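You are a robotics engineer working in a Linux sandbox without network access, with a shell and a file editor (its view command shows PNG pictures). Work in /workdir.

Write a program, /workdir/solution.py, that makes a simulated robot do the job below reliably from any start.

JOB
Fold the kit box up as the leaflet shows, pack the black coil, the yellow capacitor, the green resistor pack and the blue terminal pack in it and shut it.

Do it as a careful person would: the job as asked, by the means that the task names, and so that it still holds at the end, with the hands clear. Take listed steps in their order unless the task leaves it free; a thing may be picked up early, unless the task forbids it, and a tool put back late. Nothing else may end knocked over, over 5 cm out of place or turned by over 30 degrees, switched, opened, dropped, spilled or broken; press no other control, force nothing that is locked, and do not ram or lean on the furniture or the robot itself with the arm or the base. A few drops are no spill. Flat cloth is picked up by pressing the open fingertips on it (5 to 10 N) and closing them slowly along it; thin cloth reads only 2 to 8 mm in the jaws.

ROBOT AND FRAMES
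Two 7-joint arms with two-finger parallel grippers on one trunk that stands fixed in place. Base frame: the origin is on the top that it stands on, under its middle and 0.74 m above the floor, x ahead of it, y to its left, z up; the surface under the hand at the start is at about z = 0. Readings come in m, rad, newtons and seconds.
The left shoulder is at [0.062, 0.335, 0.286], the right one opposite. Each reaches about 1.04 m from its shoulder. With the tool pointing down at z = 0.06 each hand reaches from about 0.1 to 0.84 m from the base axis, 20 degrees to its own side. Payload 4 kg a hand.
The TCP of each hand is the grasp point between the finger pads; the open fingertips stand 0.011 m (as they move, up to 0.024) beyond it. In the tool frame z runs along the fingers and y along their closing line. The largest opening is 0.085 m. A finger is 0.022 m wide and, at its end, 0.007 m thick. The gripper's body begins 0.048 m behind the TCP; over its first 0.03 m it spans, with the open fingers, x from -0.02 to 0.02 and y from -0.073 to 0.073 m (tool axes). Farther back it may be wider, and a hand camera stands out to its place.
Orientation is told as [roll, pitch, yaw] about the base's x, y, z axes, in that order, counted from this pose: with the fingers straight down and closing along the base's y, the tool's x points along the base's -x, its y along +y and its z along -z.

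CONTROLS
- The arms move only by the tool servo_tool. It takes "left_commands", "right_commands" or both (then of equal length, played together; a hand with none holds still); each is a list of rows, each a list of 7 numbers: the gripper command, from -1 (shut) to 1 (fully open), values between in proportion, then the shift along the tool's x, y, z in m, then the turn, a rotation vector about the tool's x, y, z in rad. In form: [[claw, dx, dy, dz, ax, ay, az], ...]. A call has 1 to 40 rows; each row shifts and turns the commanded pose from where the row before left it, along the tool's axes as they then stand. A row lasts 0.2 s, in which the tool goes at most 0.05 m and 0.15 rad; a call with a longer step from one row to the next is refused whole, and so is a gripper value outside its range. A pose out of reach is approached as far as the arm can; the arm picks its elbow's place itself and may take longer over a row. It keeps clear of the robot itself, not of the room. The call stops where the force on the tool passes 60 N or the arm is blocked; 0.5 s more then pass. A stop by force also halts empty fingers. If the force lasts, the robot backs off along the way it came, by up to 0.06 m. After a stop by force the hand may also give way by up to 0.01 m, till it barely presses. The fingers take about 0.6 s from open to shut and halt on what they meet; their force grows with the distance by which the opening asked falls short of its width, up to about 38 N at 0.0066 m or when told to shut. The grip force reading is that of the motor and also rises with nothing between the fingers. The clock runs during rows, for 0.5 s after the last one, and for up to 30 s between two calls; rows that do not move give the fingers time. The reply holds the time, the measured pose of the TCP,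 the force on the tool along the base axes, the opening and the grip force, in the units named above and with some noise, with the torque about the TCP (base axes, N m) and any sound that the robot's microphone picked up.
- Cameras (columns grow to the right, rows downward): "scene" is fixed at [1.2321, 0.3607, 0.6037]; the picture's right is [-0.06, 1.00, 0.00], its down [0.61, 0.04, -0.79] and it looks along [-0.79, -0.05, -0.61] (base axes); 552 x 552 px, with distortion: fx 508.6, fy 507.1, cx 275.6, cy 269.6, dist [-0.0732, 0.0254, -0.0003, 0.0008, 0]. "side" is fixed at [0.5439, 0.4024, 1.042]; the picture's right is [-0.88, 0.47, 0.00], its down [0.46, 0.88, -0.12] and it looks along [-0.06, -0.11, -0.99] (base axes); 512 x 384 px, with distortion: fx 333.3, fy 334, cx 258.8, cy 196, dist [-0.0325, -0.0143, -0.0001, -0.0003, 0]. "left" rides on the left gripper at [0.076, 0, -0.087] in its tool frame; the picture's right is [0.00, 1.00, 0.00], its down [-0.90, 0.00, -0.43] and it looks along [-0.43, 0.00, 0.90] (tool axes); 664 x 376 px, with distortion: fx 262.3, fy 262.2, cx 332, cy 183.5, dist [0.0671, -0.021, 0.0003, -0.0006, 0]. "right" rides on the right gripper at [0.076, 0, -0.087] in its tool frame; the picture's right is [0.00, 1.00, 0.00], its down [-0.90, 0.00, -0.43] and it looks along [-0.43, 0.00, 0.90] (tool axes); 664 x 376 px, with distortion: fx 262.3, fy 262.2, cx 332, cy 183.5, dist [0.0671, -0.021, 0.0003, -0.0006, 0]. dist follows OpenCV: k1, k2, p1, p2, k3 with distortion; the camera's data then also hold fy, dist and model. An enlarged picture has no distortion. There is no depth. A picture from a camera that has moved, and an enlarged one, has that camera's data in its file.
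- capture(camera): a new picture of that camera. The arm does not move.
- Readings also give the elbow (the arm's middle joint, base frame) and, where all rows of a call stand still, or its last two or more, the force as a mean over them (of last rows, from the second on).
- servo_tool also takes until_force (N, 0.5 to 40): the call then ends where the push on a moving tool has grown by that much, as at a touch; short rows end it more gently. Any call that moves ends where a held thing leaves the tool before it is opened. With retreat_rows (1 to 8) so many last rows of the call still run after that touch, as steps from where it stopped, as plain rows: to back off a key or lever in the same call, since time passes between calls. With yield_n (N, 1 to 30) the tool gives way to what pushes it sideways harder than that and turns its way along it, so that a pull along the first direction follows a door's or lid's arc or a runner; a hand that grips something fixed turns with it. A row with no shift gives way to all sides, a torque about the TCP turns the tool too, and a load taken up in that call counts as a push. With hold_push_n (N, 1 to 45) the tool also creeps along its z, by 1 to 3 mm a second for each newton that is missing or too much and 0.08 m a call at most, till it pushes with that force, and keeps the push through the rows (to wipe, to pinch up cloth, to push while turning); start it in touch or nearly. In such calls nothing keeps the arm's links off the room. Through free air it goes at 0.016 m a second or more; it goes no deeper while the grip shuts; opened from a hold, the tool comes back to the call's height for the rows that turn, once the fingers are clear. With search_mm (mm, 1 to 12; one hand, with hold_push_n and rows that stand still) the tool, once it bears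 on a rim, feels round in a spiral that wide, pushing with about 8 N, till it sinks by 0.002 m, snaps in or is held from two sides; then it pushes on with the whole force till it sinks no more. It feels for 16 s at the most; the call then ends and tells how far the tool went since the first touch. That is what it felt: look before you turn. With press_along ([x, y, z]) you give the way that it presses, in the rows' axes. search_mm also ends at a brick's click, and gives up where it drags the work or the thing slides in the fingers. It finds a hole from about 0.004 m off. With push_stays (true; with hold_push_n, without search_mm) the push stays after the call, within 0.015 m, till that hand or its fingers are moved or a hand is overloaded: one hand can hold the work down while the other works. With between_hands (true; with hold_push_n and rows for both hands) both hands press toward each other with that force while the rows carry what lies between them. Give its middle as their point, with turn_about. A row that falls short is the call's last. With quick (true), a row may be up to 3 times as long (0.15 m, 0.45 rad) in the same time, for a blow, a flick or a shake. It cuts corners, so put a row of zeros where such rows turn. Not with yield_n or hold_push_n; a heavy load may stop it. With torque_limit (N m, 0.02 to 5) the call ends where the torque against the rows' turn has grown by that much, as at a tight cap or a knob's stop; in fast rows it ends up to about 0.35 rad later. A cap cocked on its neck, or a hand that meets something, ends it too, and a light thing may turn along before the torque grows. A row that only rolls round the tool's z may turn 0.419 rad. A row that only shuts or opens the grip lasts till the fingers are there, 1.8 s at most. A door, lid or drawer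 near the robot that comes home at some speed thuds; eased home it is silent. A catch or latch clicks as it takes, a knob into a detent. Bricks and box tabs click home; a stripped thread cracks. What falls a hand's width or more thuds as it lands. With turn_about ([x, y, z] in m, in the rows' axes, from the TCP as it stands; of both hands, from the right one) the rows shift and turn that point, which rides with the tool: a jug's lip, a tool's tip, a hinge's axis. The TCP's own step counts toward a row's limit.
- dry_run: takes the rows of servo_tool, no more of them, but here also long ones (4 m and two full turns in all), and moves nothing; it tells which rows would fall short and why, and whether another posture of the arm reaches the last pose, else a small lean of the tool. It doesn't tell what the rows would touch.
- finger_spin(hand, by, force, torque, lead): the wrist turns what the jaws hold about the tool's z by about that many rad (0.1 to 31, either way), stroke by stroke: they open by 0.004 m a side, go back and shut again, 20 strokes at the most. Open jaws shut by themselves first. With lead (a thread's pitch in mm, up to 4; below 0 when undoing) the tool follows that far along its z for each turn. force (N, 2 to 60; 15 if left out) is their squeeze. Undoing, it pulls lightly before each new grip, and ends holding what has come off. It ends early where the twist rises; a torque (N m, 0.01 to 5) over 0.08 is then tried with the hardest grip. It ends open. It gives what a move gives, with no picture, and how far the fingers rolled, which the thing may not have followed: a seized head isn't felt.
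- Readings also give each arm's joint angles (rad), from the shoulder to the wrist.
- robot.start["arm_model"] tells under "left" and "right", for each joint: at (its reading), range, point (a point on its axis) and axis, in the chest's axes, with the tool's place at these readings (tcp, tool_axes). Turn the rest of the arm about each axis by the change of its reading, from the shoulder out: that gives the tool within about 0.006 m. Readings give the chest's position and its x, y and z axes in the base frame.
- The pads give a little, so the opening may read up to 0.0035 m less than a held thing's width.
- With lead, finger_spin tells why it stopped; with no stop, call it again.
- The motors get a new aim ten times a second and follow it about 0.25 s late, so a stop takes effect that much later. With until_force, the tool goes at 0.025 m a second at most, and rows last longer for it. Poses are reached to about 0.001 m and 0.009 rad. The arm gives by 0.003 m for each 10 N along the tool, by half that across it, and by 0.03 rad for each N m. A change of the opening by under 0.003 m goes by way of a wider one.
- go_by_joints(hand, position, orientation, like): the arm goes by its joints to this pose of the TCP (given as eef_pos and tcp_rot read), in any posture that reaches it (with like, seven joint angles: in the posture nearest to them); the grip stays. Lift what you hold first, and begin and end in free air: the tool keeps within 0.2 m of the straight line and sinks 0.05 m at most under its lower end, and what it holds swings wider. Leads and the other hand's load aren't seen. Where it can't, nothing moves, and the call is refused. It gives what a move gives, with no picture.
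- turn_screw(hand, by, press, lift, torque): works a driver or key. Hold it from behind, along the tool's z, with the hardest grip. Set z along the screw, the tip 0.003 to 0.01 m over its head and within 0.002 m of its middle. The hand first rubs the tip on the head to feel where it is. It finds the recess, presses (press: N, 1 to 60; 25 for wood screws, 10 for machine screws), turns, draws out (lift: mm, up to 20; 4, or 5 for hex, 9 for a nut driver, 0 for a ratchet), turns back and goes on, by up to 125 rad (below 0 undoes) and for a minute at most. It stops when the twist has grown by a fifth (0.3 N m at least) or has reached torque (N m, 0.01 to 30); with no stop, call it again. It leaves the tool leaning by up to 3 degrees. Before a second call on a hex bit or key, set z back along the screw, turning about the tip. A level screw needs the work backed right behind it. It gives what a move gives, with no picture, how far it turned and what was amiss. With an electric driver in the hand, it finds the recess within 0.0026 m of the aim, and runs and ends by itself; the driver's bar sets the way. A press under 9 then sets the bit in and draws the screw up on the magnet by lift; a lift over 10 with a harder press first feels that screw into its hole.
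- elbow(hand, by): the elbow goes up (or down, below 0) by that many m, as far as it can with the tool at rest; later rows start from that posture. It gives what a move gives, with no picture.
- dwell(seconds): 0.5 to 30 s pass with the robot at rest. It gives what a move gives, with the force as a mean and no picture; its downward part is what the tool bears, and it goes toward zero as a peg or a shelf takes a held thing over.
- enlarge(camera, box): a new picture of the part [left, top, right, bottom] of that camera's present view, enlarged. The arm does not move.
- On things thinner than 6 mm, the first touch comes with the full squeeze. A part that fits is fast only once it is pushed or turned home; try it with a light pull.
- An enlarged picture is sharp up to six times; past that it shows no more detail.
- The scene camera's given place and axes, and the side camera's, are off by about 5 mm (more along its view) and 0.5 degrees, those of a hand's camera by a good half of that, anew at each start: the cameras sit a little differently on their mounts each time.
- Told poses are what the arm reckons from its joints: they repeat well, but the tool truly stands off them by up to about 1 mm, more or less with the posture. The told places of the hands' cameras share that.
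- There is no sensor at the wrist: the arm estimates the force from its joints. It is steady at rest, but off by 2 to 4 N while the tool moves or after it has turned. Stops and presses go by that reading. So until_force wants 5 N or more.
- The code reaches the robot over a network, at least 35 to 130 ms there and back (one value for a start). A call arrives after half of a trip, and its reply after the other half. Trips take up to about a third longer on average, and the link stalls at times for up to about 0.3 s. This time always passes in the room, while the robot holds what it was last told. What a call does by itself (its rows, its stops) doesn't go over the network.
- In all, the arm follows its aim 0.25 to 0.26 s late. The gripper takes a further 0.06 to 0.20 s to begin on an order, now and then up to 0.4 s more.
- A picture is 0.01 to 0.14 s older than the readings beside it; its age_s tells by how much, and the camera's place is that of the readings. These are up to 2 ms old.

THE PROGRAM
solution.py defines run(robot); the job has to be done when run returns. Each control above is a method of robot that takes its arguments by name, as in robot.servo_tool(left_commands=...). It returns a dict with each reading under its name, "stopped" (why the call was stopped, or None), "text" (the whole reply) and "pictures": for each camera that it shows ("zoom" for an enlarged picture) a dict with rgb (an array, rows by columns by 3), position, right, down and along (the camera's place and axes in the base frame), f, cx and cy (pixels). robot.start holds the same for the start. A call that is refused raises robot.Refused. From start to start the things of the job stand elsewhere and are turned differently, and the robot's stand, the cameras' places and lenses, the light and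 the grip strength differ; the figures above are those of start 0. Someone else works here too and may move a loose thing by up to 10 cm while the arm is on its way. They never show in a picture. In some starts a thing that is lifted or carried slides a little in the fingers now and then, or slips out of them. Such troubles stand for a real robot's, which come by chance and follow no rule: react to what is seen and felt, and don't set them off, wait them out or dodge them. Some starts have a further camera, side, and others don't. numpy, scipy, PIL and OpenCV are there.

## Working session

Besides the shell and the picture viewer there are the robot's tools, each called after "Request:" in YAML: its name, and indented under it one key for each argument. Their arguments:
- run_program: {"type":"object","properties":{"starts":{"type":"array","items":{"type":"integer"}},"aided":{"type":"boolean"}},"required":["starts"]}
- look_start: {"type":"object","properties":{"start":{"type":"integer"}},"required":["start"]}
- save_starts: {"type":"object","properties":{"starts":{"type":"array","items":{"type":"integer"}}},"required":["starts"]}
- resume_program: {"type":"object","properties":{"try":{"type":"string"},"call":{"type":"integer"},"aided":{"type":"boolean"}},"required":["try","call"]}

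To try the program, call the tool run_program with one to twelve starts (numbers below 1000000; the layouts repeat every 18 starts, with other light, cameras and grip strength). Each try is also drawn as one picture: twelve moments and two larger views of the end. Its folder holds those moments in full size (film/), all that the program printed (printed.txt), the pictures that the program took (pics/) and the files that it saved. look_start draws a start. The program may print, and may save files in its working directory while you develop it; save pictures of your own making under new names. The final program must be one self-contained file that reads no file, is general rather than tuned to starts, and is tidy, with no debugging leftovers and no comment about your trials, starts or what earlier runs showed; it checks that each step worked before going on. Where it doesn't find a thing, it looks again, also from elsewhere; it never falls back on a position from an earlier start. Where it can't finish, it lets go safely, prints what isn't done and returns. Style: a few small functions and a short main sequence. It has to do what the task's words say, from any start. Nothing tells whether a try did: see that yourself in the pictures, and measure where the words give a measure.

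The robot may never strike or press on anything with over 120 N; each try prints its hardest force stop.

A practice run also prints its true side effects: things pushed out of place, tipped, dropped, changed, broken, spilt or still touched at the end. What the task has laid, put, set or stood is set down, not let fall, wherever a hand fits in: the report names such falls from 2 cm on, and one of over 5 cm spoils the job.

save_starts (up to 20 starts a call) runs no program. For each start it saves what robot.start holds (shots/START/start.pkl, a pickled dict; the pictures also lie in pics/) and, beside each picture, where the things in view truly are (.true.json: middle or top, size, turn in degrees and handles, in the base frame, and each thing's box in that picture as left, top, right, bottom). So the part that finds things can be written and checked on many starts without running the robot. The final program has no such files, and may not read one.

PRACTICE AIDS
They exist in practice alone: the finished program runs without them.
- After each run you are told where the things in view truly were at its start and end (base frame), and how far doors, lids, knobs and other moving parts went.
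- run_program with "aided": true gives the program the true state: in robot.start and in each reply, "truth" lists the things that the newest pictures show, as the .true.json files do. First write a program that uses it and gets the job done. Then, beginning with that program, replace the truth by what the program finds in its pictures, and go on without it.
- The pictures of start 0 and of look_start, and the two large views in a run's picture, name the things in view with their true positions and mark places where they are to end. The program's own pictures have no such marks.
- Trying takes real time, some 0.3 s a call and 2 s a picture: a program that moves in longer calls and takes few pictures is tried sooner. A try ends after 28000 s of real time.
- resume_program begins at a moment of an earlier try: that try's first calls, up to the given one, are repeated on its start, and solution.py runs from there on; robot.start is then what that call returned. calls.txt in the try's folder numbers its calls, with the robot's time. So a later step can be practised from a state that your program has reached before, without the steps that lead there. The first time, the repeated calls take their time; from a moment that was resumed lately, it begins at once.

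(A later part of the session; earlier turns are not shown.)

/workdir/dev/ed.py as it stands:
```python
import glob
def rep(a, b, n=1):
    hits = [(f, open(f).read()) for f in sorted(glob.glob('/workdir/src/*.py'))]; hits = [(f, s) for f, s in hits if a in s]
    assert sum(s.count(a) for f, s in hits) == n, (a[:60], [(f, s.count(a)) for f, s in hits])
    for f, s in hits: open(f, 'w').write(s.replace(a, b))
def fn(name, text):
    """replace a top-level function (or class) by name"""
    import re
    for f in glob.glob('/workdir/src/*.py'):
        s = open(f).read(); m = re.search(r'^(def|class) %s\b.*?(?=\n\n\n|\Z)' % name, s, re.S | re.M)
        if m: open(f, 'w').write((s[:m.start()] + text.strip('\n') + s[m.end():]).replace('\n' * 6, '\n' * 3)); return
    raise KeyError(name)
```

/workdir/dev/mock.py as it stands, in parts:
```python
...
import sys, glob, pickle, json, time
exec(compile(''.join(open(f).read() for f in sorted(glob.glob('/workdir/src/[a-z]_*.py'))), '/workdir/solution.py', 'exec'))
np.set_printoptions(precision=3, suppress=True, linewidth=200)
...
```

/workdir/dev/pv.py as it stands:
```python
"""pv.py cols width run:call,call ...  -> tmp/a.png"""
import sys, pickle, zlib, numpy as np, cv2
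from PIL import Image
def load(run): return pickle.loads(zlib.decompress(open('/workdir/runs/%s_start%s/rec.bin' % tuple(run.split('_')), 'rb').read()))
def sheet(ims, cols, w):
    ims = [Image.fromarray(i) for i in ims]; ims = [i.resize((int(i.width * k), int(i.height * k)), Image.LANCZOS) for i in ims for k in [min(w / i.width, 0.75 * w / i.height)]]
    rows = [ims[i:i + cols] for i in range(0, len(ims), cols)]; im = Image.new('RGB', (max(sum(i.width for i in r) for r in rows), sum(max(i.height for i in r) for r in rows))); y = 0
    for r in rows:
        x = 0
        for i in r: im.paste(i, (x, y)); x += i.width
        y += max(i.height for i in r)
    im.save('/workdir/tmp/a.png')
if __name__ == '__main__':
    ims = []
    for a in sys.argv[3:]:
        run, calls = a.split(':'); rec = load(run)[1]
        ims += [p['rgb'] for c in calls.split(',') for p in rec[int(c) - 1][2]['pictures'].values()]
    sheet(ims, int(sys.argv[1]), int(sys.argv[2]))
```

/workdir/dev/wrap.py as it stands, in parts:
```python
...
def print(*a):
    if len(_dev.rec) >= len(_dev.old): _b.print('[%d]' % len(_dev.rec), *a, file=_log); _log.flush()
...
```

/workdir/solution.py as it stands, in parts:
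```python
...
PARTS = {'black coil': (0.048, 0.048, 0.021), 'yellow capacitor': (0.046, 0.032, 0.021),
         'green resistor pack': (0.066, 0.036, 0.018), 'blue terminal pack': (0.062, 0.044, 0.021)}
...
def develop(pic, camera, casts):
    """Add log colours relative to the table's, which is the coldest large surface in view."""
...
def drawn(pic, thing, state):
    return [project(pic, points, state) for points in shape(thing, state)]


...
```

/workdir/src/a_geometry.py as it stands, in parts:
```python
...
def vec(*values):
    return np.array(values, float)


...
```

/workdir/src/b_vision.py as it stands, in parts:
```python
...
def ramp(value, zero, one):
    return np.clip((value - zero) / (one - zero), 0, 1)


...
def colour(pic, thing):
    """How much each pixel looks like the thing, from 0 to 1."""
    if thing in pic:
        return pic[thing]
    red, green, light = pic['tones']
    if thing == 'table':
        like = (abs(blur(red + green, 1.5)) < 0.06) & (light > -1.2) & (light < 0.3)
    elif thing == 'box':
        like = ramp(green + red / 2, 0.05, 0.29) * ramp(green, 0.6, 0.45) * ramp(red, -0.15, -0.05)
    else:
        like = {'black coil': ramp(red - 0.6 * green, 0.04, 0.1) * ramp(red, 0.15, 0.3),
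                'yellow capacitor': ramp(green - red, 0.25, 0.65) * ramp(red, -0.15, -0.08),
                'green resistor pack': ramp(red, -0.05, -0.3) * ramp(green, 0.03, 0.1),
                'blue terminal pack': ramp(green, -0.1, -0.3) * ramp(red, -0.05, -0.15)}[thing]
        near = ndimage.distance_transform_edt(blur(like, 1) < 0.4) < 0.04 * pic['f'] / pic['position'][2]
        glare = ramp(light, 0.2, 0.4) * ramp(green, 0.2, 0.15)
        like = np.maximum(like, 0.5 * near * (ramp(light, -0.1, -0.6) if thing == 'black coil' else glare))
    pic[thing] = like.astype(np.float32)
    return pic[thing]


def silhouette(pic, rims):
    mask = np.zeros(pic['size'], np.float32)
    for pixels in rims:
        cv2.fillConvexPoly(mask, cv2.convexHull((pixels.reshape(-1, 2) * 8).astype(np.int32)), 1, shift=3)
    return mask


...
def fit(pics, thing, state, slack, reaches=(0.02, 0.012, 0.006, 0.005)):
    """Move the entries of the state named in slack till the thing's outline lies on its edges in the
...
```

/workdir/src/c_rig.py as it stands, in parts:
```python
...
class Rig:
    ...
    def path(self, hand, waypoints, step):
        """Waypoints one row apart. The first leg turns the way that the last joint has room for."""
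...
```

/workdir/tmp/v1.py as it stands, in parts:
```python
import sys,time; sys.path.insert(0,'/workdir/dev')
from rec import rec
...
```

Request:
run_program:
  starts: [1,5,10,17]
  aided: true

```text
start 1: the program ran to its end; ended at 276 s after 135 calls; force stops 0; side effects: none; picture: runs/036_start1/film.png
truly, at the start (base frame, m): kit box middle [0.549, 0.078, 0.002], turned 81.0 degrees; black coil middle [0.891, 0.221, 0.011], turned 21.0 degrees; kit box inside top [0.547, 0.078, 0.003], turned 81.0 degrees; yellow capacitor middle [0.579, 0.272, 0.011], turned 99.0 degrees; green resistor pack middle [0.716, 0.324, 0.009], turned -76.0 degrees; blue terminal pack middle [0.793, 0.225, 0.011], turned -70.0 degrees; leaflet middle [0.438, -0.198, 0.133], turned 162.0 degrees; kit box left back ear middle [0.416, -0.014, 0.002], turned to 0.0 degrees (shut 90.0, open 0.0); kit box left lid wing middle [0.303, 0.015, 0.002], turned to 0.0 degrees (shut 90.0, open 0.0); kit box back wall middle [0.433, 0.097, 0.002], turned to -0.0 degrees (shut 90.0, open 0.0); kit box lid middle [0.323, 0.115, 0.002], turned to 0.0 degrees (shut 90.0, open 0.0); kit box left side middle [0.531, -0.033, 0.002], turned to 0.0 degrees (shut 90.0, open 0.0); kit box lid flap middle [0.217, 0.133, 0.002], turned to 0.0 degrees (shut 90.0, open 0.0); kit box right lid wing middle [0.336, 0.217, 0.002], turned to 0.0 degrees (shut 90.0, open 0.0); kit box right back ear middle [0.452, 0.207, 0.002], turned to 0.0 degrees (shut 90.0, open 0.0); kit box left front ear middle [0.647, -0.052, 0.002], turned to -0.0 degrees (shut 90.0, open 0.0)
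truly, at the end (base frame, m): kit box middle [0.452, 0.167, 0.002], turned 87.0 degrees; black coil middle [0.891, 0.221, 0.011], turned 21.0 degrees; kit box inside top [0.451, 0.167, 0.003], turned 87.0 degrees; yellow capacitor middle [0.84, 0.134, 0.011], turned 166.0 degrees; green resistor pack middle [0.716, 0.324, 0.009], turned -76.0 degrees; blue terminal pack middle [0.793, 0.225, 0.011], turned -70.0 degrees; leaflet middle [0.438, -0.198, 0.133], turned 162.0 degrees; kit box wall top middle [0.541, 0.162, 0.053], turned to 81.4 degrees (shut 90.0, open 0.0); bamboo baffle middle [1.15, 0.015, 0.034], turned -180.0 degrees; kit box right front ear middle [0.544, 0.22, 0.028], turned to 89.6 degrees (shut 90.0, open 0.0); kit box front wall middle [0.544, 0.162, 0.027], turned to 89.5 degrees (shut 90.0, open 0.0); kit box inner wall middle [0.537, 0.162, 0.028], turned to 97.7 degrees (shut 90.0, open 0.0); kit box left front ear middle [0.538, 0.104, 0.028], turned to 89.6 degrees (shut 90.0, open 0.0)
truly, parts that move: kit box left back ear turns from 90 (shut) to 0 (open) degrees: 0 at the start, -11 to 84.9 on the way, 83.4 at the end; kit box left lid wing turns from 90 (shut) to 0 (open) degrees: 0 at the start, 0 to 50.7 on the way, 50.7 at the end; kit box back wall turns from 90 (shut) to 0 (open) degrees: -0 at the start, -6.7 to 31.8 on the way, 31.8 at the end; kit box lid turns from 90 (shut) to 0 (open) degrees: 0 at the start, -0.1 to 43.3 on the way, 16.1 at the end; kit box left side turns from 90 (shut) to 0 (open) degrees: 0 at the start, 0 to 89.7 on the way, 88.8 at the end; kit box lid flap turns from 90 (shut) to 0 (open) degrees: 0 at the start, -1.4 to 42 on the way, 42 at the end; kit box right lid wing turns from 90 (shut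) to 0 (open) degrees: 0 at the start, -0.1 to 49.6 on the way, 49.6 at the end; kit box right back ear turns from 90 (shut) to 0 (open) degrees: 0 at the start, -11.3 to 90.1 on the way, 83.7 at the end
CRASH , name, min(45, (length(arm) - 0.7) * 200), [hand])
  File "solution.py", line 668, in take
    if not find(rig, name, look_round(rig, was)):
                           ~~~~~~~~~~^^^^^^^^^^
  File "solution.py", line 472, in look_round
    rig.move(**{hand: [(np.maximum(p, (-1, -1, 0.36)), turn, 0.085)] for hand, (p, turn, _) in rig.aim.items()})
    ~~~~~~~~^^^^^^^^^^^^^^^^^^^^^^^^^^^^^^^^^^^^^^^^^^^^^^^^^^^^^^^^^^^^^^^^^^^^^^^^^^^^^^^^^^^^^^^^^^^^^^^^^^^^
  File "solution.py", line 400, in move
    raise Blocked(f'the {hand} hand cannot reach')
<run_path>.Blocked: the left hand cannot reach

start 5: the program ran to its end; ended at 229 s after 131 calls; force stops 1, the hardest at 60 N; side effects: kit inner is still touched; picture: runs/036_start5/film.png
truly, at the start (base frame, m): kit box middle [0.507, 0.277, 0.002], turned 87.0 degrees; black coil middle [0.75, 0.239, 0.011], turned -98.0 degrees; kit box inside top [0.505, 0.277, 0.003], turned 87.0 degrees; yellow capacitor middle [0.824, 0.111, 0.011], turned 104.0 degrees; green resistor pack middle [0.676, 0.087, 0.009], turned 18.0 degrees; blue terminal pack middle [0.706, -0.032, 0.011], turned -65.0 degrees; kit box right side middle [0.513, 0.389, 0.002], turned to -0.0 degrees (shut 90.0, open 0.0); leaflet middle [0.362, -0.141, 0.133], turned 162.0 degrees; kit box right back ear middle [0.397, 0.395, 0.002], turned to 0.0 degrees (shut 90.0, open 0.0); kit box back wall middle [0.39, 0.283, 0.002], turned to -0.0 degrees (shut 90.0, open 0.0); kit box right front ear middle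 [0.631, 0.382, 0.002], turned to -0.0 degrees (shut 90.0, open 0.0); kit box front wall middle [0.624, 0.27, 0.002], turned to -0.0 degrees (shut 90.0, open 0.0); kit box wall top middle [0.653, 0.269, 0.002], turned to -0.0 degrees (shut 90.0, open 0.0); kit box left side middle [0.501, 0.165, 0.002], turned to 0.0 degrees (shut 90.0, open 0.0); kit box inner wall middle [0.681, 0.267, 0.002], turned to -0.0 degrees (shut 90.0, open 0.0); kit box right lid wing middle [0.281, 0.392, 0.002], turned to 0.0 degrees (shut 90.0, open 0.0)
truly, at the end (base frame, m): kit box middle [0.353, 0.136, 0.002], turned 87.0 degrees; black coil middle [0.734, 0.141, 0.011], turned -95.0 degrees; kit box inside top [0.351, 0.136, 0.003], turned 87.0 degrees; yellow capacitor middle [0.824, 0.111, 0.011], turned 104.0 degrees; green resistor pack middle [0.795, 0.016, 0.009], turned -22.0 degrees; blue terminal pack middle [0.706, -0.032, 0.011], turned -65.0 degrees; kit box inner wall middle [0.511, 0.126, 0.033], turned to 32.5 degrees (shut 90.0, open 0.0); kit box wall top middle [0.498, 0.127, 0.008], turned to 28.3 degrees (shut 90.0, open 0.0); kit box front wall middle [0.47, 0.129, 0.004], turned to 5.1 degrees (shut 90.0, open 0.0); kit box left front ear middle [0.449, 0.062, 0.033], turned to 64.5 degrees (shut 90.0, open 0.0); kit box right lid wing middle [0.126, 0.251, 0.002], turned to 1.3 degrees (shut 90.0, open 0.0); kit box right back ear middle [0.265, 0.207, 0.034], turned to 82.9 degrees (shut 90.0, open 0.0); kit box right front ear middle [0.45, 0.196, 0.034], turned to 79.4 degrees (shut 90.0, open 0.0); kit box back wall middle [0.236, 0.143, 0.002], turned to -0.2 degrees (shut 90.0, open 0.0); kit box lid middle [0.124, 0.149, 0.002], turned to 0.2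 degrees (shut 90.0, open 0.0); kit box left side middle [0.347, 0.043, 0.026], turned to 74.6 degrees (shut 90.0, open 0.0)
truly, parts that move: kit box right side turns from 90 (shut) to 0 (open) degrees: -0 at the start, -0 to 90 on the way, 74.7 at the end; kit box right back ear turns from 90 (shut) to 0 (open) degrees: 0 at the start, -12.4 to 83.6 on the way, 82.9 at the end; kit box back wall turns from 90 (shut) to 0 (open) degrees: -0 at the start, -1.6 to 5 on the way, -0.2 at the end; kit box right front ear turns from 90 (shut) to 0 (open) degrees: -0 at the start, -12.4 to 113 on the way, 79.4 at the end; kit box front wall turns from 90 (shut) to 0 (open) degrees: -0 at the start, -0 to 91.2 on the way, 5.1 at the end; kit box wall top turns from 90 (shut) to 0 (open) degrees: -0 at the start, -0 to 96.9 on the way, 28.3 at the end; kit box left side turns from 90 (shut) to 0 (open) degrees: 0 at the start, 0 to 90 on the way, 74.6 at the end; kit box inner wall turns from 90 (shut) to 0 (open) degrees: -0 at the start, -0 to 103.6 on the way, 32.5 at the end
CRASH back(rig)
    ~~~~~~~~~~~^^^^^
  File "solution.py", line 858, in crease_back
    rig.go('left', [at(-2, -2, 0.063, 0.06)] + [at(-2, -2)] * 5)
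    ~~~~~~^^^^^^^^^^^^^^^^^^^^^^^^^^^^^^^^^^^^^^^^^^^^^^^^^^^^^^
  File "solution.py", line 410, in go
    return self.move(touch=touch, **{hand: waypoints})
           ~~~~~~~~~^^^^^^^^^^^^^^^^^^^^^^^^^^^^^^^^^^
  File "solution.py", line 405, in move
    raise Blocked(stop)
<run_path>.Blocked: stopped in row 4 (left hand): the force on the tool passed its limit at 60 N (the readings are from after the stop); the commanded pose is now the measured one

start 10: the program ran to its end; ended at 245 s after 140 calls; force stops 1, the hardest at 60 N; side effects: kit inner is still touched; picture: runs/036_start10/film.png
truly, at the start (base frame, m): kit box middle [0.361, 0.112, 0.002], turned -72.0 degrees; black coil middle [0.572, 0.338, 0.011], turned 161.0 degrees; kit box inside top [0.362, 0.112, 0.003], turned -72.0 degrees; yellow capacitor middle [0.795, 0.232, 0.011], turned -164.0 degrees; green resistor pack middle [0.812, 0.023, 0.009], turned 164.0 degrees; blue terminal pack middle [0.712, 0.323, 0.011], turned 0.0 degrees; leaflet middle [0.419, -0.223, 0.133], turned 173.0 degrees; kit box right side middle [0.395, 0.005, 0.002], turned to 0.0 degrees (shut 90.0, open 0.0); kit box right front ear middle [0.284, -0.031, 0.002], turned to -0.0 degrees (shut 90.0, open 0.0); kit box left side middle [0.326, 0.218, 0.002], turned to 0.0 degrees (shut 90.0, open 0.0); kit box left back ear middle [0.437, 0.254, 0.002], turned to 0.0 degrees (shut 90.0, open 0.0); kit box right back ear middle [0.506, 0.042, 0.002], turned to 0.0 degrees (shut 90.0, open 0.0); kit box front wall middle [0.249, 0.075, 0.002], turned to -0.0 degrees (shut 90.0, open 0.0); kit box back wall middle [0.472, 0.148, 0.002], turned to -0.0 degrees (shut 90.0, open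 0.0); kit box wall top middle [0.222, 0.066, 0.002], turned to -0.0 degrees (shut 90.0, open 0.0); kit box left front ear middle [0.214, 0.182, 0.002], turned to -0.0 degrees (shut 90.0, open 0.0)
truly, at the end (base frame, m): kit box middle [0.388, 0.153, 0.002], turned 86.0 degrees; black coil middle [0.828, 0.33, 0.011], turned 160.0 degrees; kit box inside top [0.387, 0.153, 0.003], turned 86.0 degrees; yellow capacitor middle [0.795, 0.232, 0.011], turned -164.0 degrees; green resistor pack middle [0.812, 0.023, 0.009], turned 164.0 degrees; blue terminal pack middle [0.795, 0.134, 0.011], turned -15.0 degrees; kit box inner wall middle [0.545, 0.141, 0.038], turned to 27.5 degrees (shut 90.0, open 0.0); kit box wall top middle [0.532, 0.142, 0.013], turned to 27.7 degrees (shut 90.0, open 0.0); kit box front wall middle [0.505, 0.144, 0.006], turned to 11.0 degrees (shut 90.0, open 0.0); kit box left front ear middle [0.484, 0.078, 0.033], turned to 63.8 degrees (shut 90.0, open 0.0); kit box right lid wing middle [0.164, 0.272, 0.002], turned to 1.3 degrees (shut 90.0, open 0.0); kit box right front ear middle [0.485, 0.211, 0.034], turned to 82.5 degrees (shut 90.0, open 0.0); kit box right back ear middle [0.302, 0.226, 0.034], turned to 83.8 degrees (shut 90.0, open 0.0); kit box back wall middle [0.271, 0.162, 0.002], turned to -0.2 degrees (shut 90.0, open 0.0); kit box left side middle [0.381, 0.06, 0.026], turned to 74.3 degrees (shut 90.0, open 0.0); kit box lid middle [0.16, 0.17, 0.002], turned to 0.2 degrees (shut 90.0, open 0.0)
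truly, parts that move: kit box right side turns from 90 (shut) to 0 (open) degrees: 0 at the start, 0 to 89.9 on the way, 74.7 at the end; kit box right front ear turns from 90 (shut) to 0 (open) degrees: -0 at the start, -12.3 to 111.1 on the way, 82.5 at the end; kit box left side turns from 90 (shut) to 0 (open) degrees: 0 at the start, 0 to 90.3 on the way, 74.3 at the end; kit box left back ear turns from 90 (shut) to 0 (open) degrees: 0 at the start, -10.6 to 83.9 on the way, 83.1 at the end; kit box right back ear turns from 90 (shut) to 0 (open) degrees: 0 at the start, -12.3 to 84.6 on the way, 83.8 at the end; kit box front wall turns from 90 (shut) to 0 (open) degrees: -0 at the start, -0 to 91.2 on the way, 11 at the end; kit box back wall turns from 90 (shut) to 0 (open) degrees: -0 at the start, -1.3 to 4.6 on the way, -0.2 at the end; kit box wall top turns from 90 (shut) to 0 (open) degrees: -0 at the start, -0 to 96.3 on the way, 27.7 at the end
CRASH back(rig)
    ~~~~~~~~~~~^^^^^
  File "solution.py", line 858, in crease_back
    rig.go('left', [at(-2, -2, 0.063, 0.06)] + [at(-2, -2)] * 5)
    ~~~~~~^^^^^^^^^^^^^^^^^^^^^^^^^^^^^^^^^^^^^^^^^^^^^^^^^^^^^^
  File "solution.py", line 410, in go
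    return self.move(touch=touch, **{hand: waypoints})
           ~~~~~~~~~^^^^^^^^^^^^^^^^^^^^^^^^^^^^^^^^^^
  File "solution.py", line 405, in move
    raise Blocked(stop)
<run_path>.Blocked: stopped in row 4 (left hand): the force on the tool passed its limit at 60 N (the readings are from after the stop); the commanded pose is now the measured one

start 17: the program ran to its end; ended at 260 s after 135 calls; force stops 0; side effects: none; picture: runs/036_start17/film.png
truly, at the start (base frame, m): kit box middle [0.5, 0.187, 0.002], turned 58.0 degrees; black coil middle [0.738, 0.192, 0.011], turned -125.0 degrees; kit box inside top [0.499, 0.188, 0.003], turned 58.0 degrees; yellow capacitor middle [0.818, 0.229, 0.011], turned -68.0 degrees; green resistor pack middle [0.761, 0.088, 0.009], turned -79.0 degrees; blue terminal pack middle [0.835, 0.062, 0.011], turned 114.0 degrees; leaflet middle [0.34, -0.135, 0.133], turned -164.0 degrees; kit box right back ear middle [0.459, 0.343, 0.002], turned to 0.0 degrees (shut 90.0, open 0.0); kit box right side middle [0.559, 0.282, 0.002], turned to 0.0 degrees (shut 90.0, open 0.0); kit box back wall middle [0.4, 0.248, 0.002], turned to -0.0 degrees (shut 90.0, open 0.0); kit box right lid wing middle [0.355, 0.395, 0.002], turned to 0.0 degrees (shut 90.0, open 0.0); kit box lid middle [0.305, 0.306, 0.002], turned to 0.0 degrees (shut 90.0, open 0.0); kit box right front ear middle [0.659, 0.221, 0.002], turned to -0.0 degrees (shut 90.0, open 0.0); kit box left back ear middle [0.342, 0.152, 0.002], turned to 0.0 degrees (shut 90.0, open 0.0); kit box front wall middle [0.6, 0.125, 0.002], turned to -0.0 degrees (shut 90.0, open 0.0); kit box left side middle [0.442, 0.091, 0.002], turned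 to 0.0 degrees (shut 90.0, open 0.0)
truly, at the end (base frame, m): kit box middle [0.476, 0.197, 0.002], turned 88.0 degrees; black coil middle [0.874, 0.314, 0.011], turned -112.0 degrees; kit box inside top [0.475, 0.197, 0.003], turned 88.0 degrees; yellow capacitor middle [0.818, 0.229, 0.011], turned -68.0 degrees; green resistor pack middle [0.761, 0.088, 0.009], turned -79.0 degrees; blue terminal pack middle [0.835, 0.062, 0.011], turned 114.0 degrees; leaflet middle [0.34, -0.135, 0.133], turned -164.0 degrees; kit box wall top middle [0.565, 0.194, 0.053], turned to 80.9 degrees (shut 90.0, open 0.0); kit box right front ear middle [0.567, 0.251, 0.028], turned to 89.6 degrees (shut 90.0, open 0.0); kit box front wall middle [0.568, 0.193, 0.027], turned to 89.5 degrees (shut 90.0, open 0.0); kit box inner wall middle [0.561, 0.194, 0.028], turned to 98.2 degrees (shut 90.0, open 0.0); kit box left front ear middle [0.562, 0.136, 0.028], turned to 89.6 degrees (shut 90.0, open 0.0)
truly, parts that move: kit box right back ear turns from 90 (shut) to 0 (open) degrees: 0 at the start, -10.7 to 90 on the way, 83.8 at the end; kit box right side turns from 90 (shut) to 0 (open) degrees: 0 at the start, 0 to 89.5 on the way, 88.8 at the end; kit box back wall turns from 90 (shut) to 0 (open) degrees: -0 at the start, -6.9 to 31.6 on the way, 31.6 at the end; kit box right lid wing turns from 90 (shut) to 0 (open) degrees: 0 at the start, -0.4 to 49.8 on the way, 49.8 at the end; kit box lid turns from 90 (shut) to 0 (open) degrees: 0 at the start, -0.1 to 44 on the way, 18.2 at the end; kit box right front ear turns from 90 (shut) to 0 (open) degrees: -0 at the start, -10.7 to 113.8 on the way, 89.6 at the end; kit box left back ear turns from 90 (shut) to 0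 (open) degrees: 0 at the start, -10.1 to 84.7 on the way, 83.9 at the end; kit box front wall turns from 90 (shut) to 0 (open) degrees: -0 at the start, -0 to 91.2 on the way, 89.5 at the end
CRASH , name, min(45, (length(arm) - 0.7) * 200), [hand])
  File "solution.py", line 668, in take
    if not find(rig, name, look_round(rig, was)):
                           ~~~~~~~~~~^^^^^^^^^^
  File "solution.py", line 472, in look_round
    rig.move(**{hand: [(np.maximum(p, (-1, -1, 0.36)), turn, 0.085)] for hand, (p, turn, _) in rig.aim.items()})
    ~~~~~~~~^^^^^^^^^^^^^^^^^^^^^^^^^^^^^^^^^^^^^^^^^^^^^^^^^^^^^^^^^^^^^^^^^^^^^^^^^^^^^^^^^^^^^^^^^^^^^^^^^^^^
  File "solution.py", line 400, in move
    raise Blocked(f'the {hand} hand cannot reach')
<run_path>.Blocked: the left hand cannot reach
```

```bash
cd /workdir; for s in 1 5 10 17; do grep -E "slide:17|see black|raise_front|lock_front" runs/036_start$s/log.txt | grep -v "see black \[0.[6-9]" | cut -c1-150; grep -B1 "hook:3" runs/036_start$s/log.txt | tail -2 | cut -c1-100; echo; done
```

```text
[11]    see black [0.0, 0.77] err -2.7 1.5 -0.0 
[32] 66s slide:17 L0 F1,1,-2 R0 F1,-5,1 | box(451,159,2 y-4 t0)
[86] 161s raise_front:4 L0 F-1,1,-1 R3 F-5,-3,23 | box(454,163,2 y-4 t0) rs=90
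[87] 166s raise_front:6 L0 F1,1,-1 R3 F-5,-3,22 | ls=74
[93] 177s raise_front:11 L0 F1,-1,2 R3 F-6,-3,20 | inner=15 top=26 lfe=87 front=82 rfe=89
[94] 180s raise_front:13 L0 F2,1,26 R3 F-3,-1,20 | top=72 inner=8 lfe=114 front=91 rfe=107 ls=83
[95] 187s lock_front:11 L0 F2,1,24 R42 F2,1,4 | rfe=104 top=82 ls=89
[96] 188s lock_front:14 L0 F-0,-1,-0 R42 F2,2,4 | rfe=96 inner=12
[97] 190s lock_front:15 L0 F-0,-1,-0 R30 F2,2,4 | box(455,166,2 y-3 t0) rfe=90 inner=62 top=93 lfe=90
[98] 193s lock_front:17 L0 F-0,-1,0 R9 F-2,1,6 | box(452,167,2 y-4 t0) inner=109 top=71
[99] 196s lock_front:18 L0 F-0,-1,-0 R0 F-2,-2,22 heard:click, click | top=82 inner=98
[100] 197s lock_front:19 L0 F-0,-1,-0 R0 F-1,2,0 | 
[134]    see black [0.26, 0.26] err -3.5 1.4 -0.0 LOST
[90]    see box [0.77] err -0.1 0.6 -0.1  
[91] 169s hook:3 L0 F8,-0,-1 R3 F-3,-1,21 | 

[11]    see black [0.0, 0.73] err -2.6 0.6 -0.0 
[19]    see black [0.34, 0.35] err -5.2 0.1 0.0 
[22]    see black [0.36, 0.35] err -5.2 -0.1 -0.0 
[29]    see black [0.0, 0.91] err -0.6 1.1 0.0 
[45] 77s slide:17 L0 F1,2,9 R0 F4,3,6 | box(473,208,2 y-6 t0)
[54] 91s slide:17 L0 F1,6,0 R0 F1,0,2 | box(448,171,2 y-4 t0)
[107] 179s raise_front:4 L0 F0,-1,0 R3 F-8,-2,22 | rs=90
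[108] 184s raise_front:6 L0 F0,1,0 R3 F-8,-2,21 | ls=75
[114] 194s raise_front:11 L0 F2,-0,1 R3 F-7,-2,21 | inner=22 top=19 lfe=88 front=84 rfe=89
[115] 198s raise_front:13 L0 F2,0,28 R3 F-7,-1,19 | top=66 inner=14 lfe=112 front=91 rfe=109 ls=83
[116] 204s lock_front:11 L0 F1,2,25 R42 F0,0,4 | top=80 ls=90
[117] 205s lock_front:14 L0 F-0,0,1 R42 F-0,-1,5 | rfe=97 top=78 inner=19
[118] 207s lock_front:15 L0 F1,1,-0 R30 F-2,2,4 | rfe=90 inner=58 top=97 lfe=90
[119] 210s lock_front:17 L0 F0,-0,-1 R19 F-4,1,2 | box(452,177,2 y-3 t0) inner=89 top=79
[120] 214s lock_front:18 L0 F0,-0,-1 R16 F-2,2,1 | box(447,177,15 y-3 t6) inner=97 top=74 back=5
[121] 215s lock_front:19 L0 F0,0,-0 R14 F-4,4,-2 | box(451,176,56 y-3 t7) inner=104 top=71 back=-2
[111]    see box [0.68] err 0.0 -1.2 0.4 lfe 87/83 rfe 87/83 
[112] 187s hook:3 L0 F9,-0,-0 R3 F-7,-1,21 | box(448,175,2 y-4 t0)

[11]    see black [0.0, 0.64] err 0.9 1.2 0.0 
[19]    see black [0.3, 0.3] err -2.5 -0.2 0.0 
[45] 79s slide:17 L0 F-3,-0,5 R0 F4,0,-1 | box(425,103,2 y-78 t0)
[54] 96s slide:17 L0 F3,1,2 R0 F-1,-4,2 | box(450,158,2 y2 t0)
[63] 109s slide:17 L0 F-3,3,4 R0 F-0,-3,1 | box(447,159,2 y-4 t0)
[116] 197s raise_front:4 L0 F-1,-0,0 R3 F-6,-4,22 | box(447,162,2 y-4 t0) rs=90
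[117] 201s raise_front:6 L0 F-0,0,-1 R3 F-6,-4,23 | ls=75
[123] 212s raise_front:11 L0 F0,-2,0 R3 F-7,-0,21 | inner=27 top=14 lfe=88 front=85 rfe=89
[124] 215s raise_front:13 L0 F1,2,29 R3 F-6,-1,21 | top=61 inner=20 lfe=109 front=91 rfe=109 ls=82
[125] 221s lock_front:11 L0 F1,2,27 R42 F-2,0,5 | top=79 inner=17 ls=89
[126] 223s lock_front:14 L0 F-1,-0,0 R42 F0,0,5 | rfe=92 top=75 inner=23
[127] 225s lock_front:15 L0 F0,-1,-0 R27 F-1,-0,4 | box(450,164,2 y-3 t0) rfe=90 inner=62 top=96 lfe=90
[128] 228s lock_front:17 L0 F-0,-1,0 R19 F-0,2,3 | box(454,164,2 y-4 t0) inner=91 top=78
[129] 231s lock_front:18 L0 F0,-1,0 R16 F-1,2,3 | box(449,165,17 y-4 t7) inner=99 top=73 back=5
[130] 232s lock_front:19 L0 F0,-1,0 R14 F-2,-0,0 | box(453,165,58 y-4 t8) inner=103 back=-1
[120]    see box [0.84] err 1.6 1.3 0.1 lfe 86/83 rfe 86/82 rbe 81/84 
[121] 204s hook:3 L0 F9,-0,0 R3 F-6,-3,23 | 

[11]    see black [0.0, 0.63] err -2.6 1.6 0.0 
[19]    see black [0.35, 0.36] err -3.5 -0.5 -0.0 
[29]    see black [0.34, 0.35] err -6.1 0.3 -0.0 
[32] 58s slide:17 L0 F1,5,-0 R0 F0,-3,2 | box(469,189,2 y-2 t0)
[38]    see black [0.3, 0.36] err -6.0 1.1 0.0 
[85] 145s raise_front:4 L0 F-0,0,-2 R3 F-5,-5,21 | box(472,192,2 y-2 t0) rs=90
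[86] 150s raise_front:6 L0 F-2,2,-2 R3 F-5,-4,23 | ls=74
[92] 160s raise_front:11 L0 F-0,0,-1 R3 F-5,-3,22 | inner=20 top=20 lfe=88 front=84 rfe=89
[93] 164s raise_front:13 L0 F2,1,24 R3 F-4,-2,22 | box(471,195,1 y-1 t0) top=67 inner=14 lfe=112 front=91 rfe=107 ls=82
[94] 170s lock_front:11 L0 F1,2,24 R42 F-0,-4,4 | rfe=98 top=81 ls=89
[95] 171s lock_front:14 L0 F2,1,-2 R42 F0,-4,3 | rfe=95 top=78 inner=18
[96] 173s lock_front:15 L0 F1,3,-1 R30 F1,-1,-0 HELD | box(478,198,8 y-2 t4) rfe=90 inner=61 top=88 front=88 lfe=90
[97] 174s lock_front:15 L0 F0,2,-2 R29 F1,-2,4 | box(477,198,2 y-3 t0) top=93
[98] 177s lock_front:17 L0 F1,1,-2 R9 F-2,-2,6 | box(473,198,2 y-2 t0) inner=109 top=72
[99] 180s lock_front:18 L0 F1,1,-2 R0 F-2,-8,21 heard:click, click | top=82 inner=98
[100] 181s lock_front:19 L0 F1,1,-2 R0 F0,-2,0 | 
[134]    see black [0.2, 0.14] err -6.0 1.1 0.0 LOST
[89]    see box [0.8] err -0.6 0.6 -0.3 ls 71/74 lfe 88/84 rfe 86/83 
[90] 153s hook:3 L0 F10,2,-2 R3 F-3,-3,20 | 
```

```bash
cd /workdir; cat > tmp/q.py <<'E'
import sys; sys.path.insert(0,'dev')
from pv import *
for run, calls in (('035_0',[128,129,136,166]),('035_13',[84,85]),('036_1',[97,98]),('036_17',[97,98]),('036_5',[23,118,119,120,121]),('036_10',[20,127,128,129,130])):
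    rec = load(run)[1]
    for c in calls:
        r = rec[c-1][2]; print(run, c, r['left_gripper_force'], r['right_gripper_force'], r['right_opening'], np.round(r['right_eef_pos'],4), np.round(r['right_tcp_rot'],3), r['right_ft_torque'])
print(rec[21][2]['text'][:300])
E
python3 tmp/q.py; python3 dev/vis.py 2 620 $(ls runs/036_start5/pics/*_zoom.png | tail -3 | head -1) $(ls runs/036_start17/pics/*_zoom.png | tail -6 | head -1)
```

```text
035_0 128 29.3 2.0 0.03 [0.5457 0.1336 0.0293] [0.002 0.    1.459] [0.19, 0.07, 0.0]
035_0 129 29.5 37.6 0.0092 [0.5528 0.1328 0.0298] [-0.002  0.     1.459] [0.1, 0.04, -0.01]
035_0 136 0.1 37.8 0.0096 [0.5598 0.1624 0.0438] [-0.005 -0.436  1.464] [0.23, 0.06, 0.36]
035_0 166 37.8 28.4 0.0 [ 0.3606 -0.2998  0.383 ] [-2.000e-03 -5.000e-03  2.098e+00] [-0.01, -0.15, 0.19]
035_13 84 24.7 2.2 0.0299 [0.5158 0.1198 0.0321] [-0.007 -0.004  1.49 ] [-0.46, 0.41, -0.48]
035_13 85 25.4 14.7 0.0094 [0.522  0.1191 0.0328] [-0.003 -0.004  1.494] [-0.49, 0.32, -0.37]
036_1 97 28.4 2.0 0.0296 [0.531  0.1066 0.0325] [ 0.    -0.004  1.501] [-0.2, 0.22, -0.03]
036_1 98 28.8 30.8 0.0091 [0.5372 0.1066 0.0323] [ 0.004 -0.004  1.503] [-0.37, -0.1, -0.09]
036_17 97 35.3 0.1 0.0288 [0.5515 0.1391 0.0329] [-0.003 -0.003  1.529] [0.15, 0.5, 0.0]
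036_17 98 35.4 35.6 0.0092 [0.5576 0.1389 0.0332] [-0.002 -0.006  1.531] [0.25, 0.18, -0.01]
036_5 23 18.0 17.9 0.0 [ 0.3595 -0.2997  0.3839] [ 2.000e-03 -2.000e-03  2.095e+00] [-0.74, 0.74, 0.22]
036_5 118 17.3 2.8 0.0296 [0.5268 0.1182 0.0323] [-0.003 -0.007  1.518] [-0.22, -0.57, 0.02]
036_5 119 17.2 17.7 0.0194 [0.5338 0.1171 0.032 ] [ 0.009 -0.007  1.517] [-0.11, -0.23, 0.09]
036_5 120 17.6 22.1 0.0156 [0.5288 0.1173 0.0607] [0.002 0.    1.513] [0.13, -0.33, -0.21]
036_5 121 17.0 19.5 0.0137 [0.5334 0.1168 0.1041] [-0.002  0.003  1.517] [-0.41, -0.82, 0.07]
036_10 20 22.9 18.5 0.0 [ 0.3599 -0.2997  0.3841] [0.    0.004 2.091] [-0.94, -0.3, -0.12]
036_10 127 17.3 1.7 0.0272 [0.5271 0.1051 0.0303] [ 0.004 -0.003  1.503] [0.37, -0.22, 0.18]
036_10 128 16.7 17.2 0.0187 [0.5343 0.1041 0.0313] [ 0.009 -0.002  1.503] [-0.03, 0.12, 0.05]
036_10 129 17.5 19.5 0.0155 [0.5301 0.1046 0.0613] [ 0.002 -0.005  1.505] [0.17, -0.03, 0.24]
036_10 130 17.3 15.3 0.014 [0.5336 0.1046 0.1042] [-0.003 -0.002  1.501] [0.25, -0.35, 0.1]
time: 39.9
left_eef_pos: [0.8208, 0.3307, 0.0292]
left_tcp_rot: [-0.003, 0.265, -3.14]
left_contact_force: [-1.4, 1.3, -2.0]
left_ft_torque: [-0.18, -0.27, 0.17]
left_opening: 0.048
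left_gripper_force: 23.1
left_joint angles: [-0.003, 1.178, -0.009, 0.782, 0.014, 0.916, -0.007]
left_elbow: [0.4491, 
```

View /workdir/tmp/a.png

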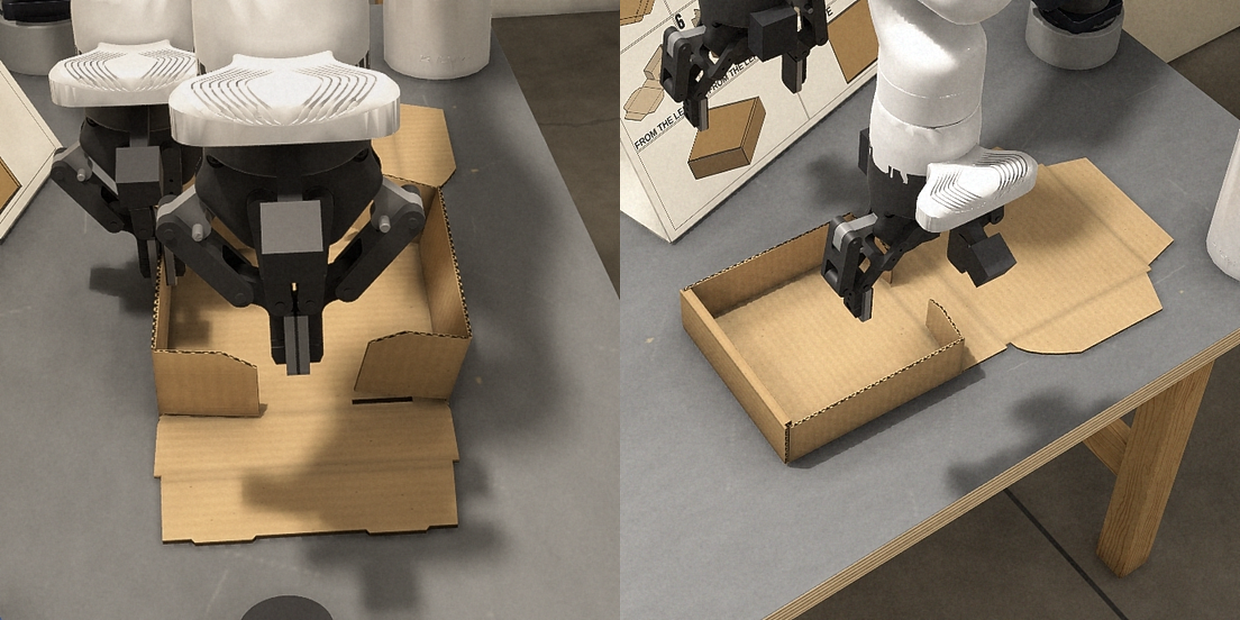

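```bash
cd /workdir; cat > dev/off.py <<'E'
import sys, glob; sys.path.insert(0, '/workdir/dev')
from pv import *
exec(compile(''.join(open(f).read() for f in sorted(glob.glob('/workdir/src/[a-z]_*.py'))), '/workdir/solution.py', 'exec'))
np.set_printoptions(precision=1, suppress=True, linewidth=200)
def finds(run): return load(run)[2]
def dev(f): return [{**develop({**p, 'cx': p['cx'] + 0.5, 'cy': p['cy'] + 0.5}, p['camera'], f['casts'])} for p in f['pics']]
def draw(pic, thing, state, im=None, col=(255, 0, 255)):
    im = np.ascontiguousarray(pic['rgb'] if im is None else im).copy()
    for r in drawn(pic, thing, state):
        for k in r[1:] if thing == 'box' else r: cv2.polylines(im, [(k * 8).astype(np.int32)], True, col, 1, cv2.LINE_AA, 3)
    return im
def crop(pic, im, thing, state, k=1.2):
    p = np.concatenate(drawn(pic, thing, state), 1).reshape(-1, 2); c = (p.min(0) + p.max(0)) / 2; h = int(np.ptp(p, axis=0).max() * k)
    return cv2.getRectSubPix(im, (2 * h, 2 * h), tuple(map(float, c)))
grey = lambda a: np.repeat((np.clip(a, 0, 1) * 255).astype(np.uint8)[..., None], 3, -1)
E
cat > tmp/c1.py <<'E'
import sys; sys.path.insert(0,'/workdir/dev')
from off import *
keep=[]; ims=[]
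for run in ('036_1','036_5','036_10','036_17'):
    F=finds(run); keep+=[{**f,'run':run} for f in F if f['thing'] in PARTS]
    for f in F:
        if f['thing']=='black coil' and len(f['pics'])==2:
            for p in dev(f): ims+=[crop(p,p['rgb'],f['thing'],f['now']), crop(p,grey(-p['tones'][2]/1.6),f['thing'],f['now'])]
pickle.dump(keep,open('tmp/parts.pkl','wb')); sheet(ims,8,210)
E
python3 tmp/c1.py
```

```text
(no output)
```

View /workdir/tmp/a.png

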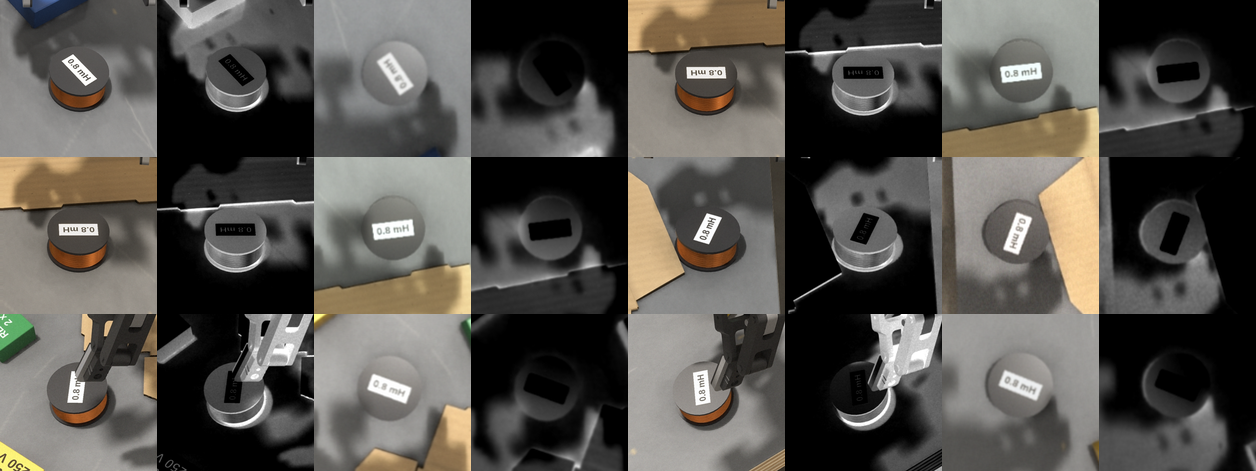

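```bash
cd /workdir/src; PYTHONPATH=../dev python3 - <<'E'
from ed import *
rep("""        like = np.maximum(like, 0.5 * near * (ramp(light, -0.1, -0.6) if thing == 'black coil' else glare))""",
"""        like = np.maximum(like, near * (ramp(light, -0.1, -1.4) if thing == 'black coil' else glare / 2))""")
E
cd ..; cat > tmp/c2.py <<'E'
import sys; sys.path.insert(0,'/workdir/dev')
from off import *
def fill(pics, thing, state):
    return [float(np.vdot(m, colour(p, thing)) / (m.sum() + 50)) for p in pics for m in [silhouette(p, drawn(p, thing, state))]]
for f in pickle.load(open('tmp/parts.pkl','rb')):
    th=f['thing']
    if th!='black coil': continue
    P=dev(f); st={**f['now'], th: f['T'][th][:3]+vec(0.003,-0.002,0)}
    s,sh=fit(P,th,st,{th:vec(.01,.01,20)}); print(f['run'],f['n'],len(P),(s[th][:2]-f['T'][th][:2])*1000,'%.2f'%sh, np.array(fill(P,th,s)), end=' | ')
E
python3 tmp/c2.py
```

```text
036_1 11 5 [-2.2  1.3] 0.68 [0.  0.  0.4 0.3 0.3] | 036_1 16 1 [-3.7  2.1] 0.89 [0.3] | 036_1 29 1 [-4.1  2.3] 0.83 [0.3] | 036_1 38 1 [-4.2  2.3] 0.76 [0.3] | 036_1 134 2 [-2.7  1.3] 0.25 [0.4 0. ] | 036_5 11 5 [-2.3 -0.2] 0.67 [0.  0.  0.4 0.3 0.4] | 036_5 16 1 [-2.2 -0.3] 0.93 [0.4] | 036_5 19 2 [-1.2 -0.8] 0.29 [0.5 0. ] | 036_5 22 2 [-1.2 -0.9] 0.30 [0.5 0. ] | 036_5 29 1 [-0.9  1.1] 0.98 [0.4] | 036_5 42 1 [-1.1  1. ] 0.95 [0.4] | 036_5 51 1 [-1.   1.2] 0.98 [0.5] | 036_5 60 1 [-1.1  1.1] 0.98 [0.5] | 036_10 11 5 [1.  1.6] 0.50 [0.1 0.5 0.1 0.4 0.4] | 036_10 16 1 [0.4 1.1] 0.85 [0.4] | 036_10 19 2 [1.3 0.6] 0.29 [0.5 0. ] | 036_10 29 1 [0.1 0.9] 0.87 [0.3] | 036_10 42 1 [0.2 1. ] 0.87 [0.3] | 036_10 51 1 [0.1 0.9] 0.84 [0.3] | 036_10 60 1 [0.2 0.9] 0.89 [0.3] | 036_10 69 1 [0.1 1. ] 0.87 [0.3] | 036_17 11 5 [-2.1  1.5] 0.59 [0.  0.  0.4 0.3 0.3] | 036_17 16 1 [-3.2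  1.4] 0.78 [0.3] | 036_17 19 2 [-2.3  1.1] 0.31 [0.4 0. ] | 036_17 29 1 [-4.8  0.9] 0.36 [0.1] | 036_17 38 1 [-5.   0.9] 0.36 [0.1] | 036_17 134 2 [-3.2  0.3] 0.22 [0.3 0. ] | 
```

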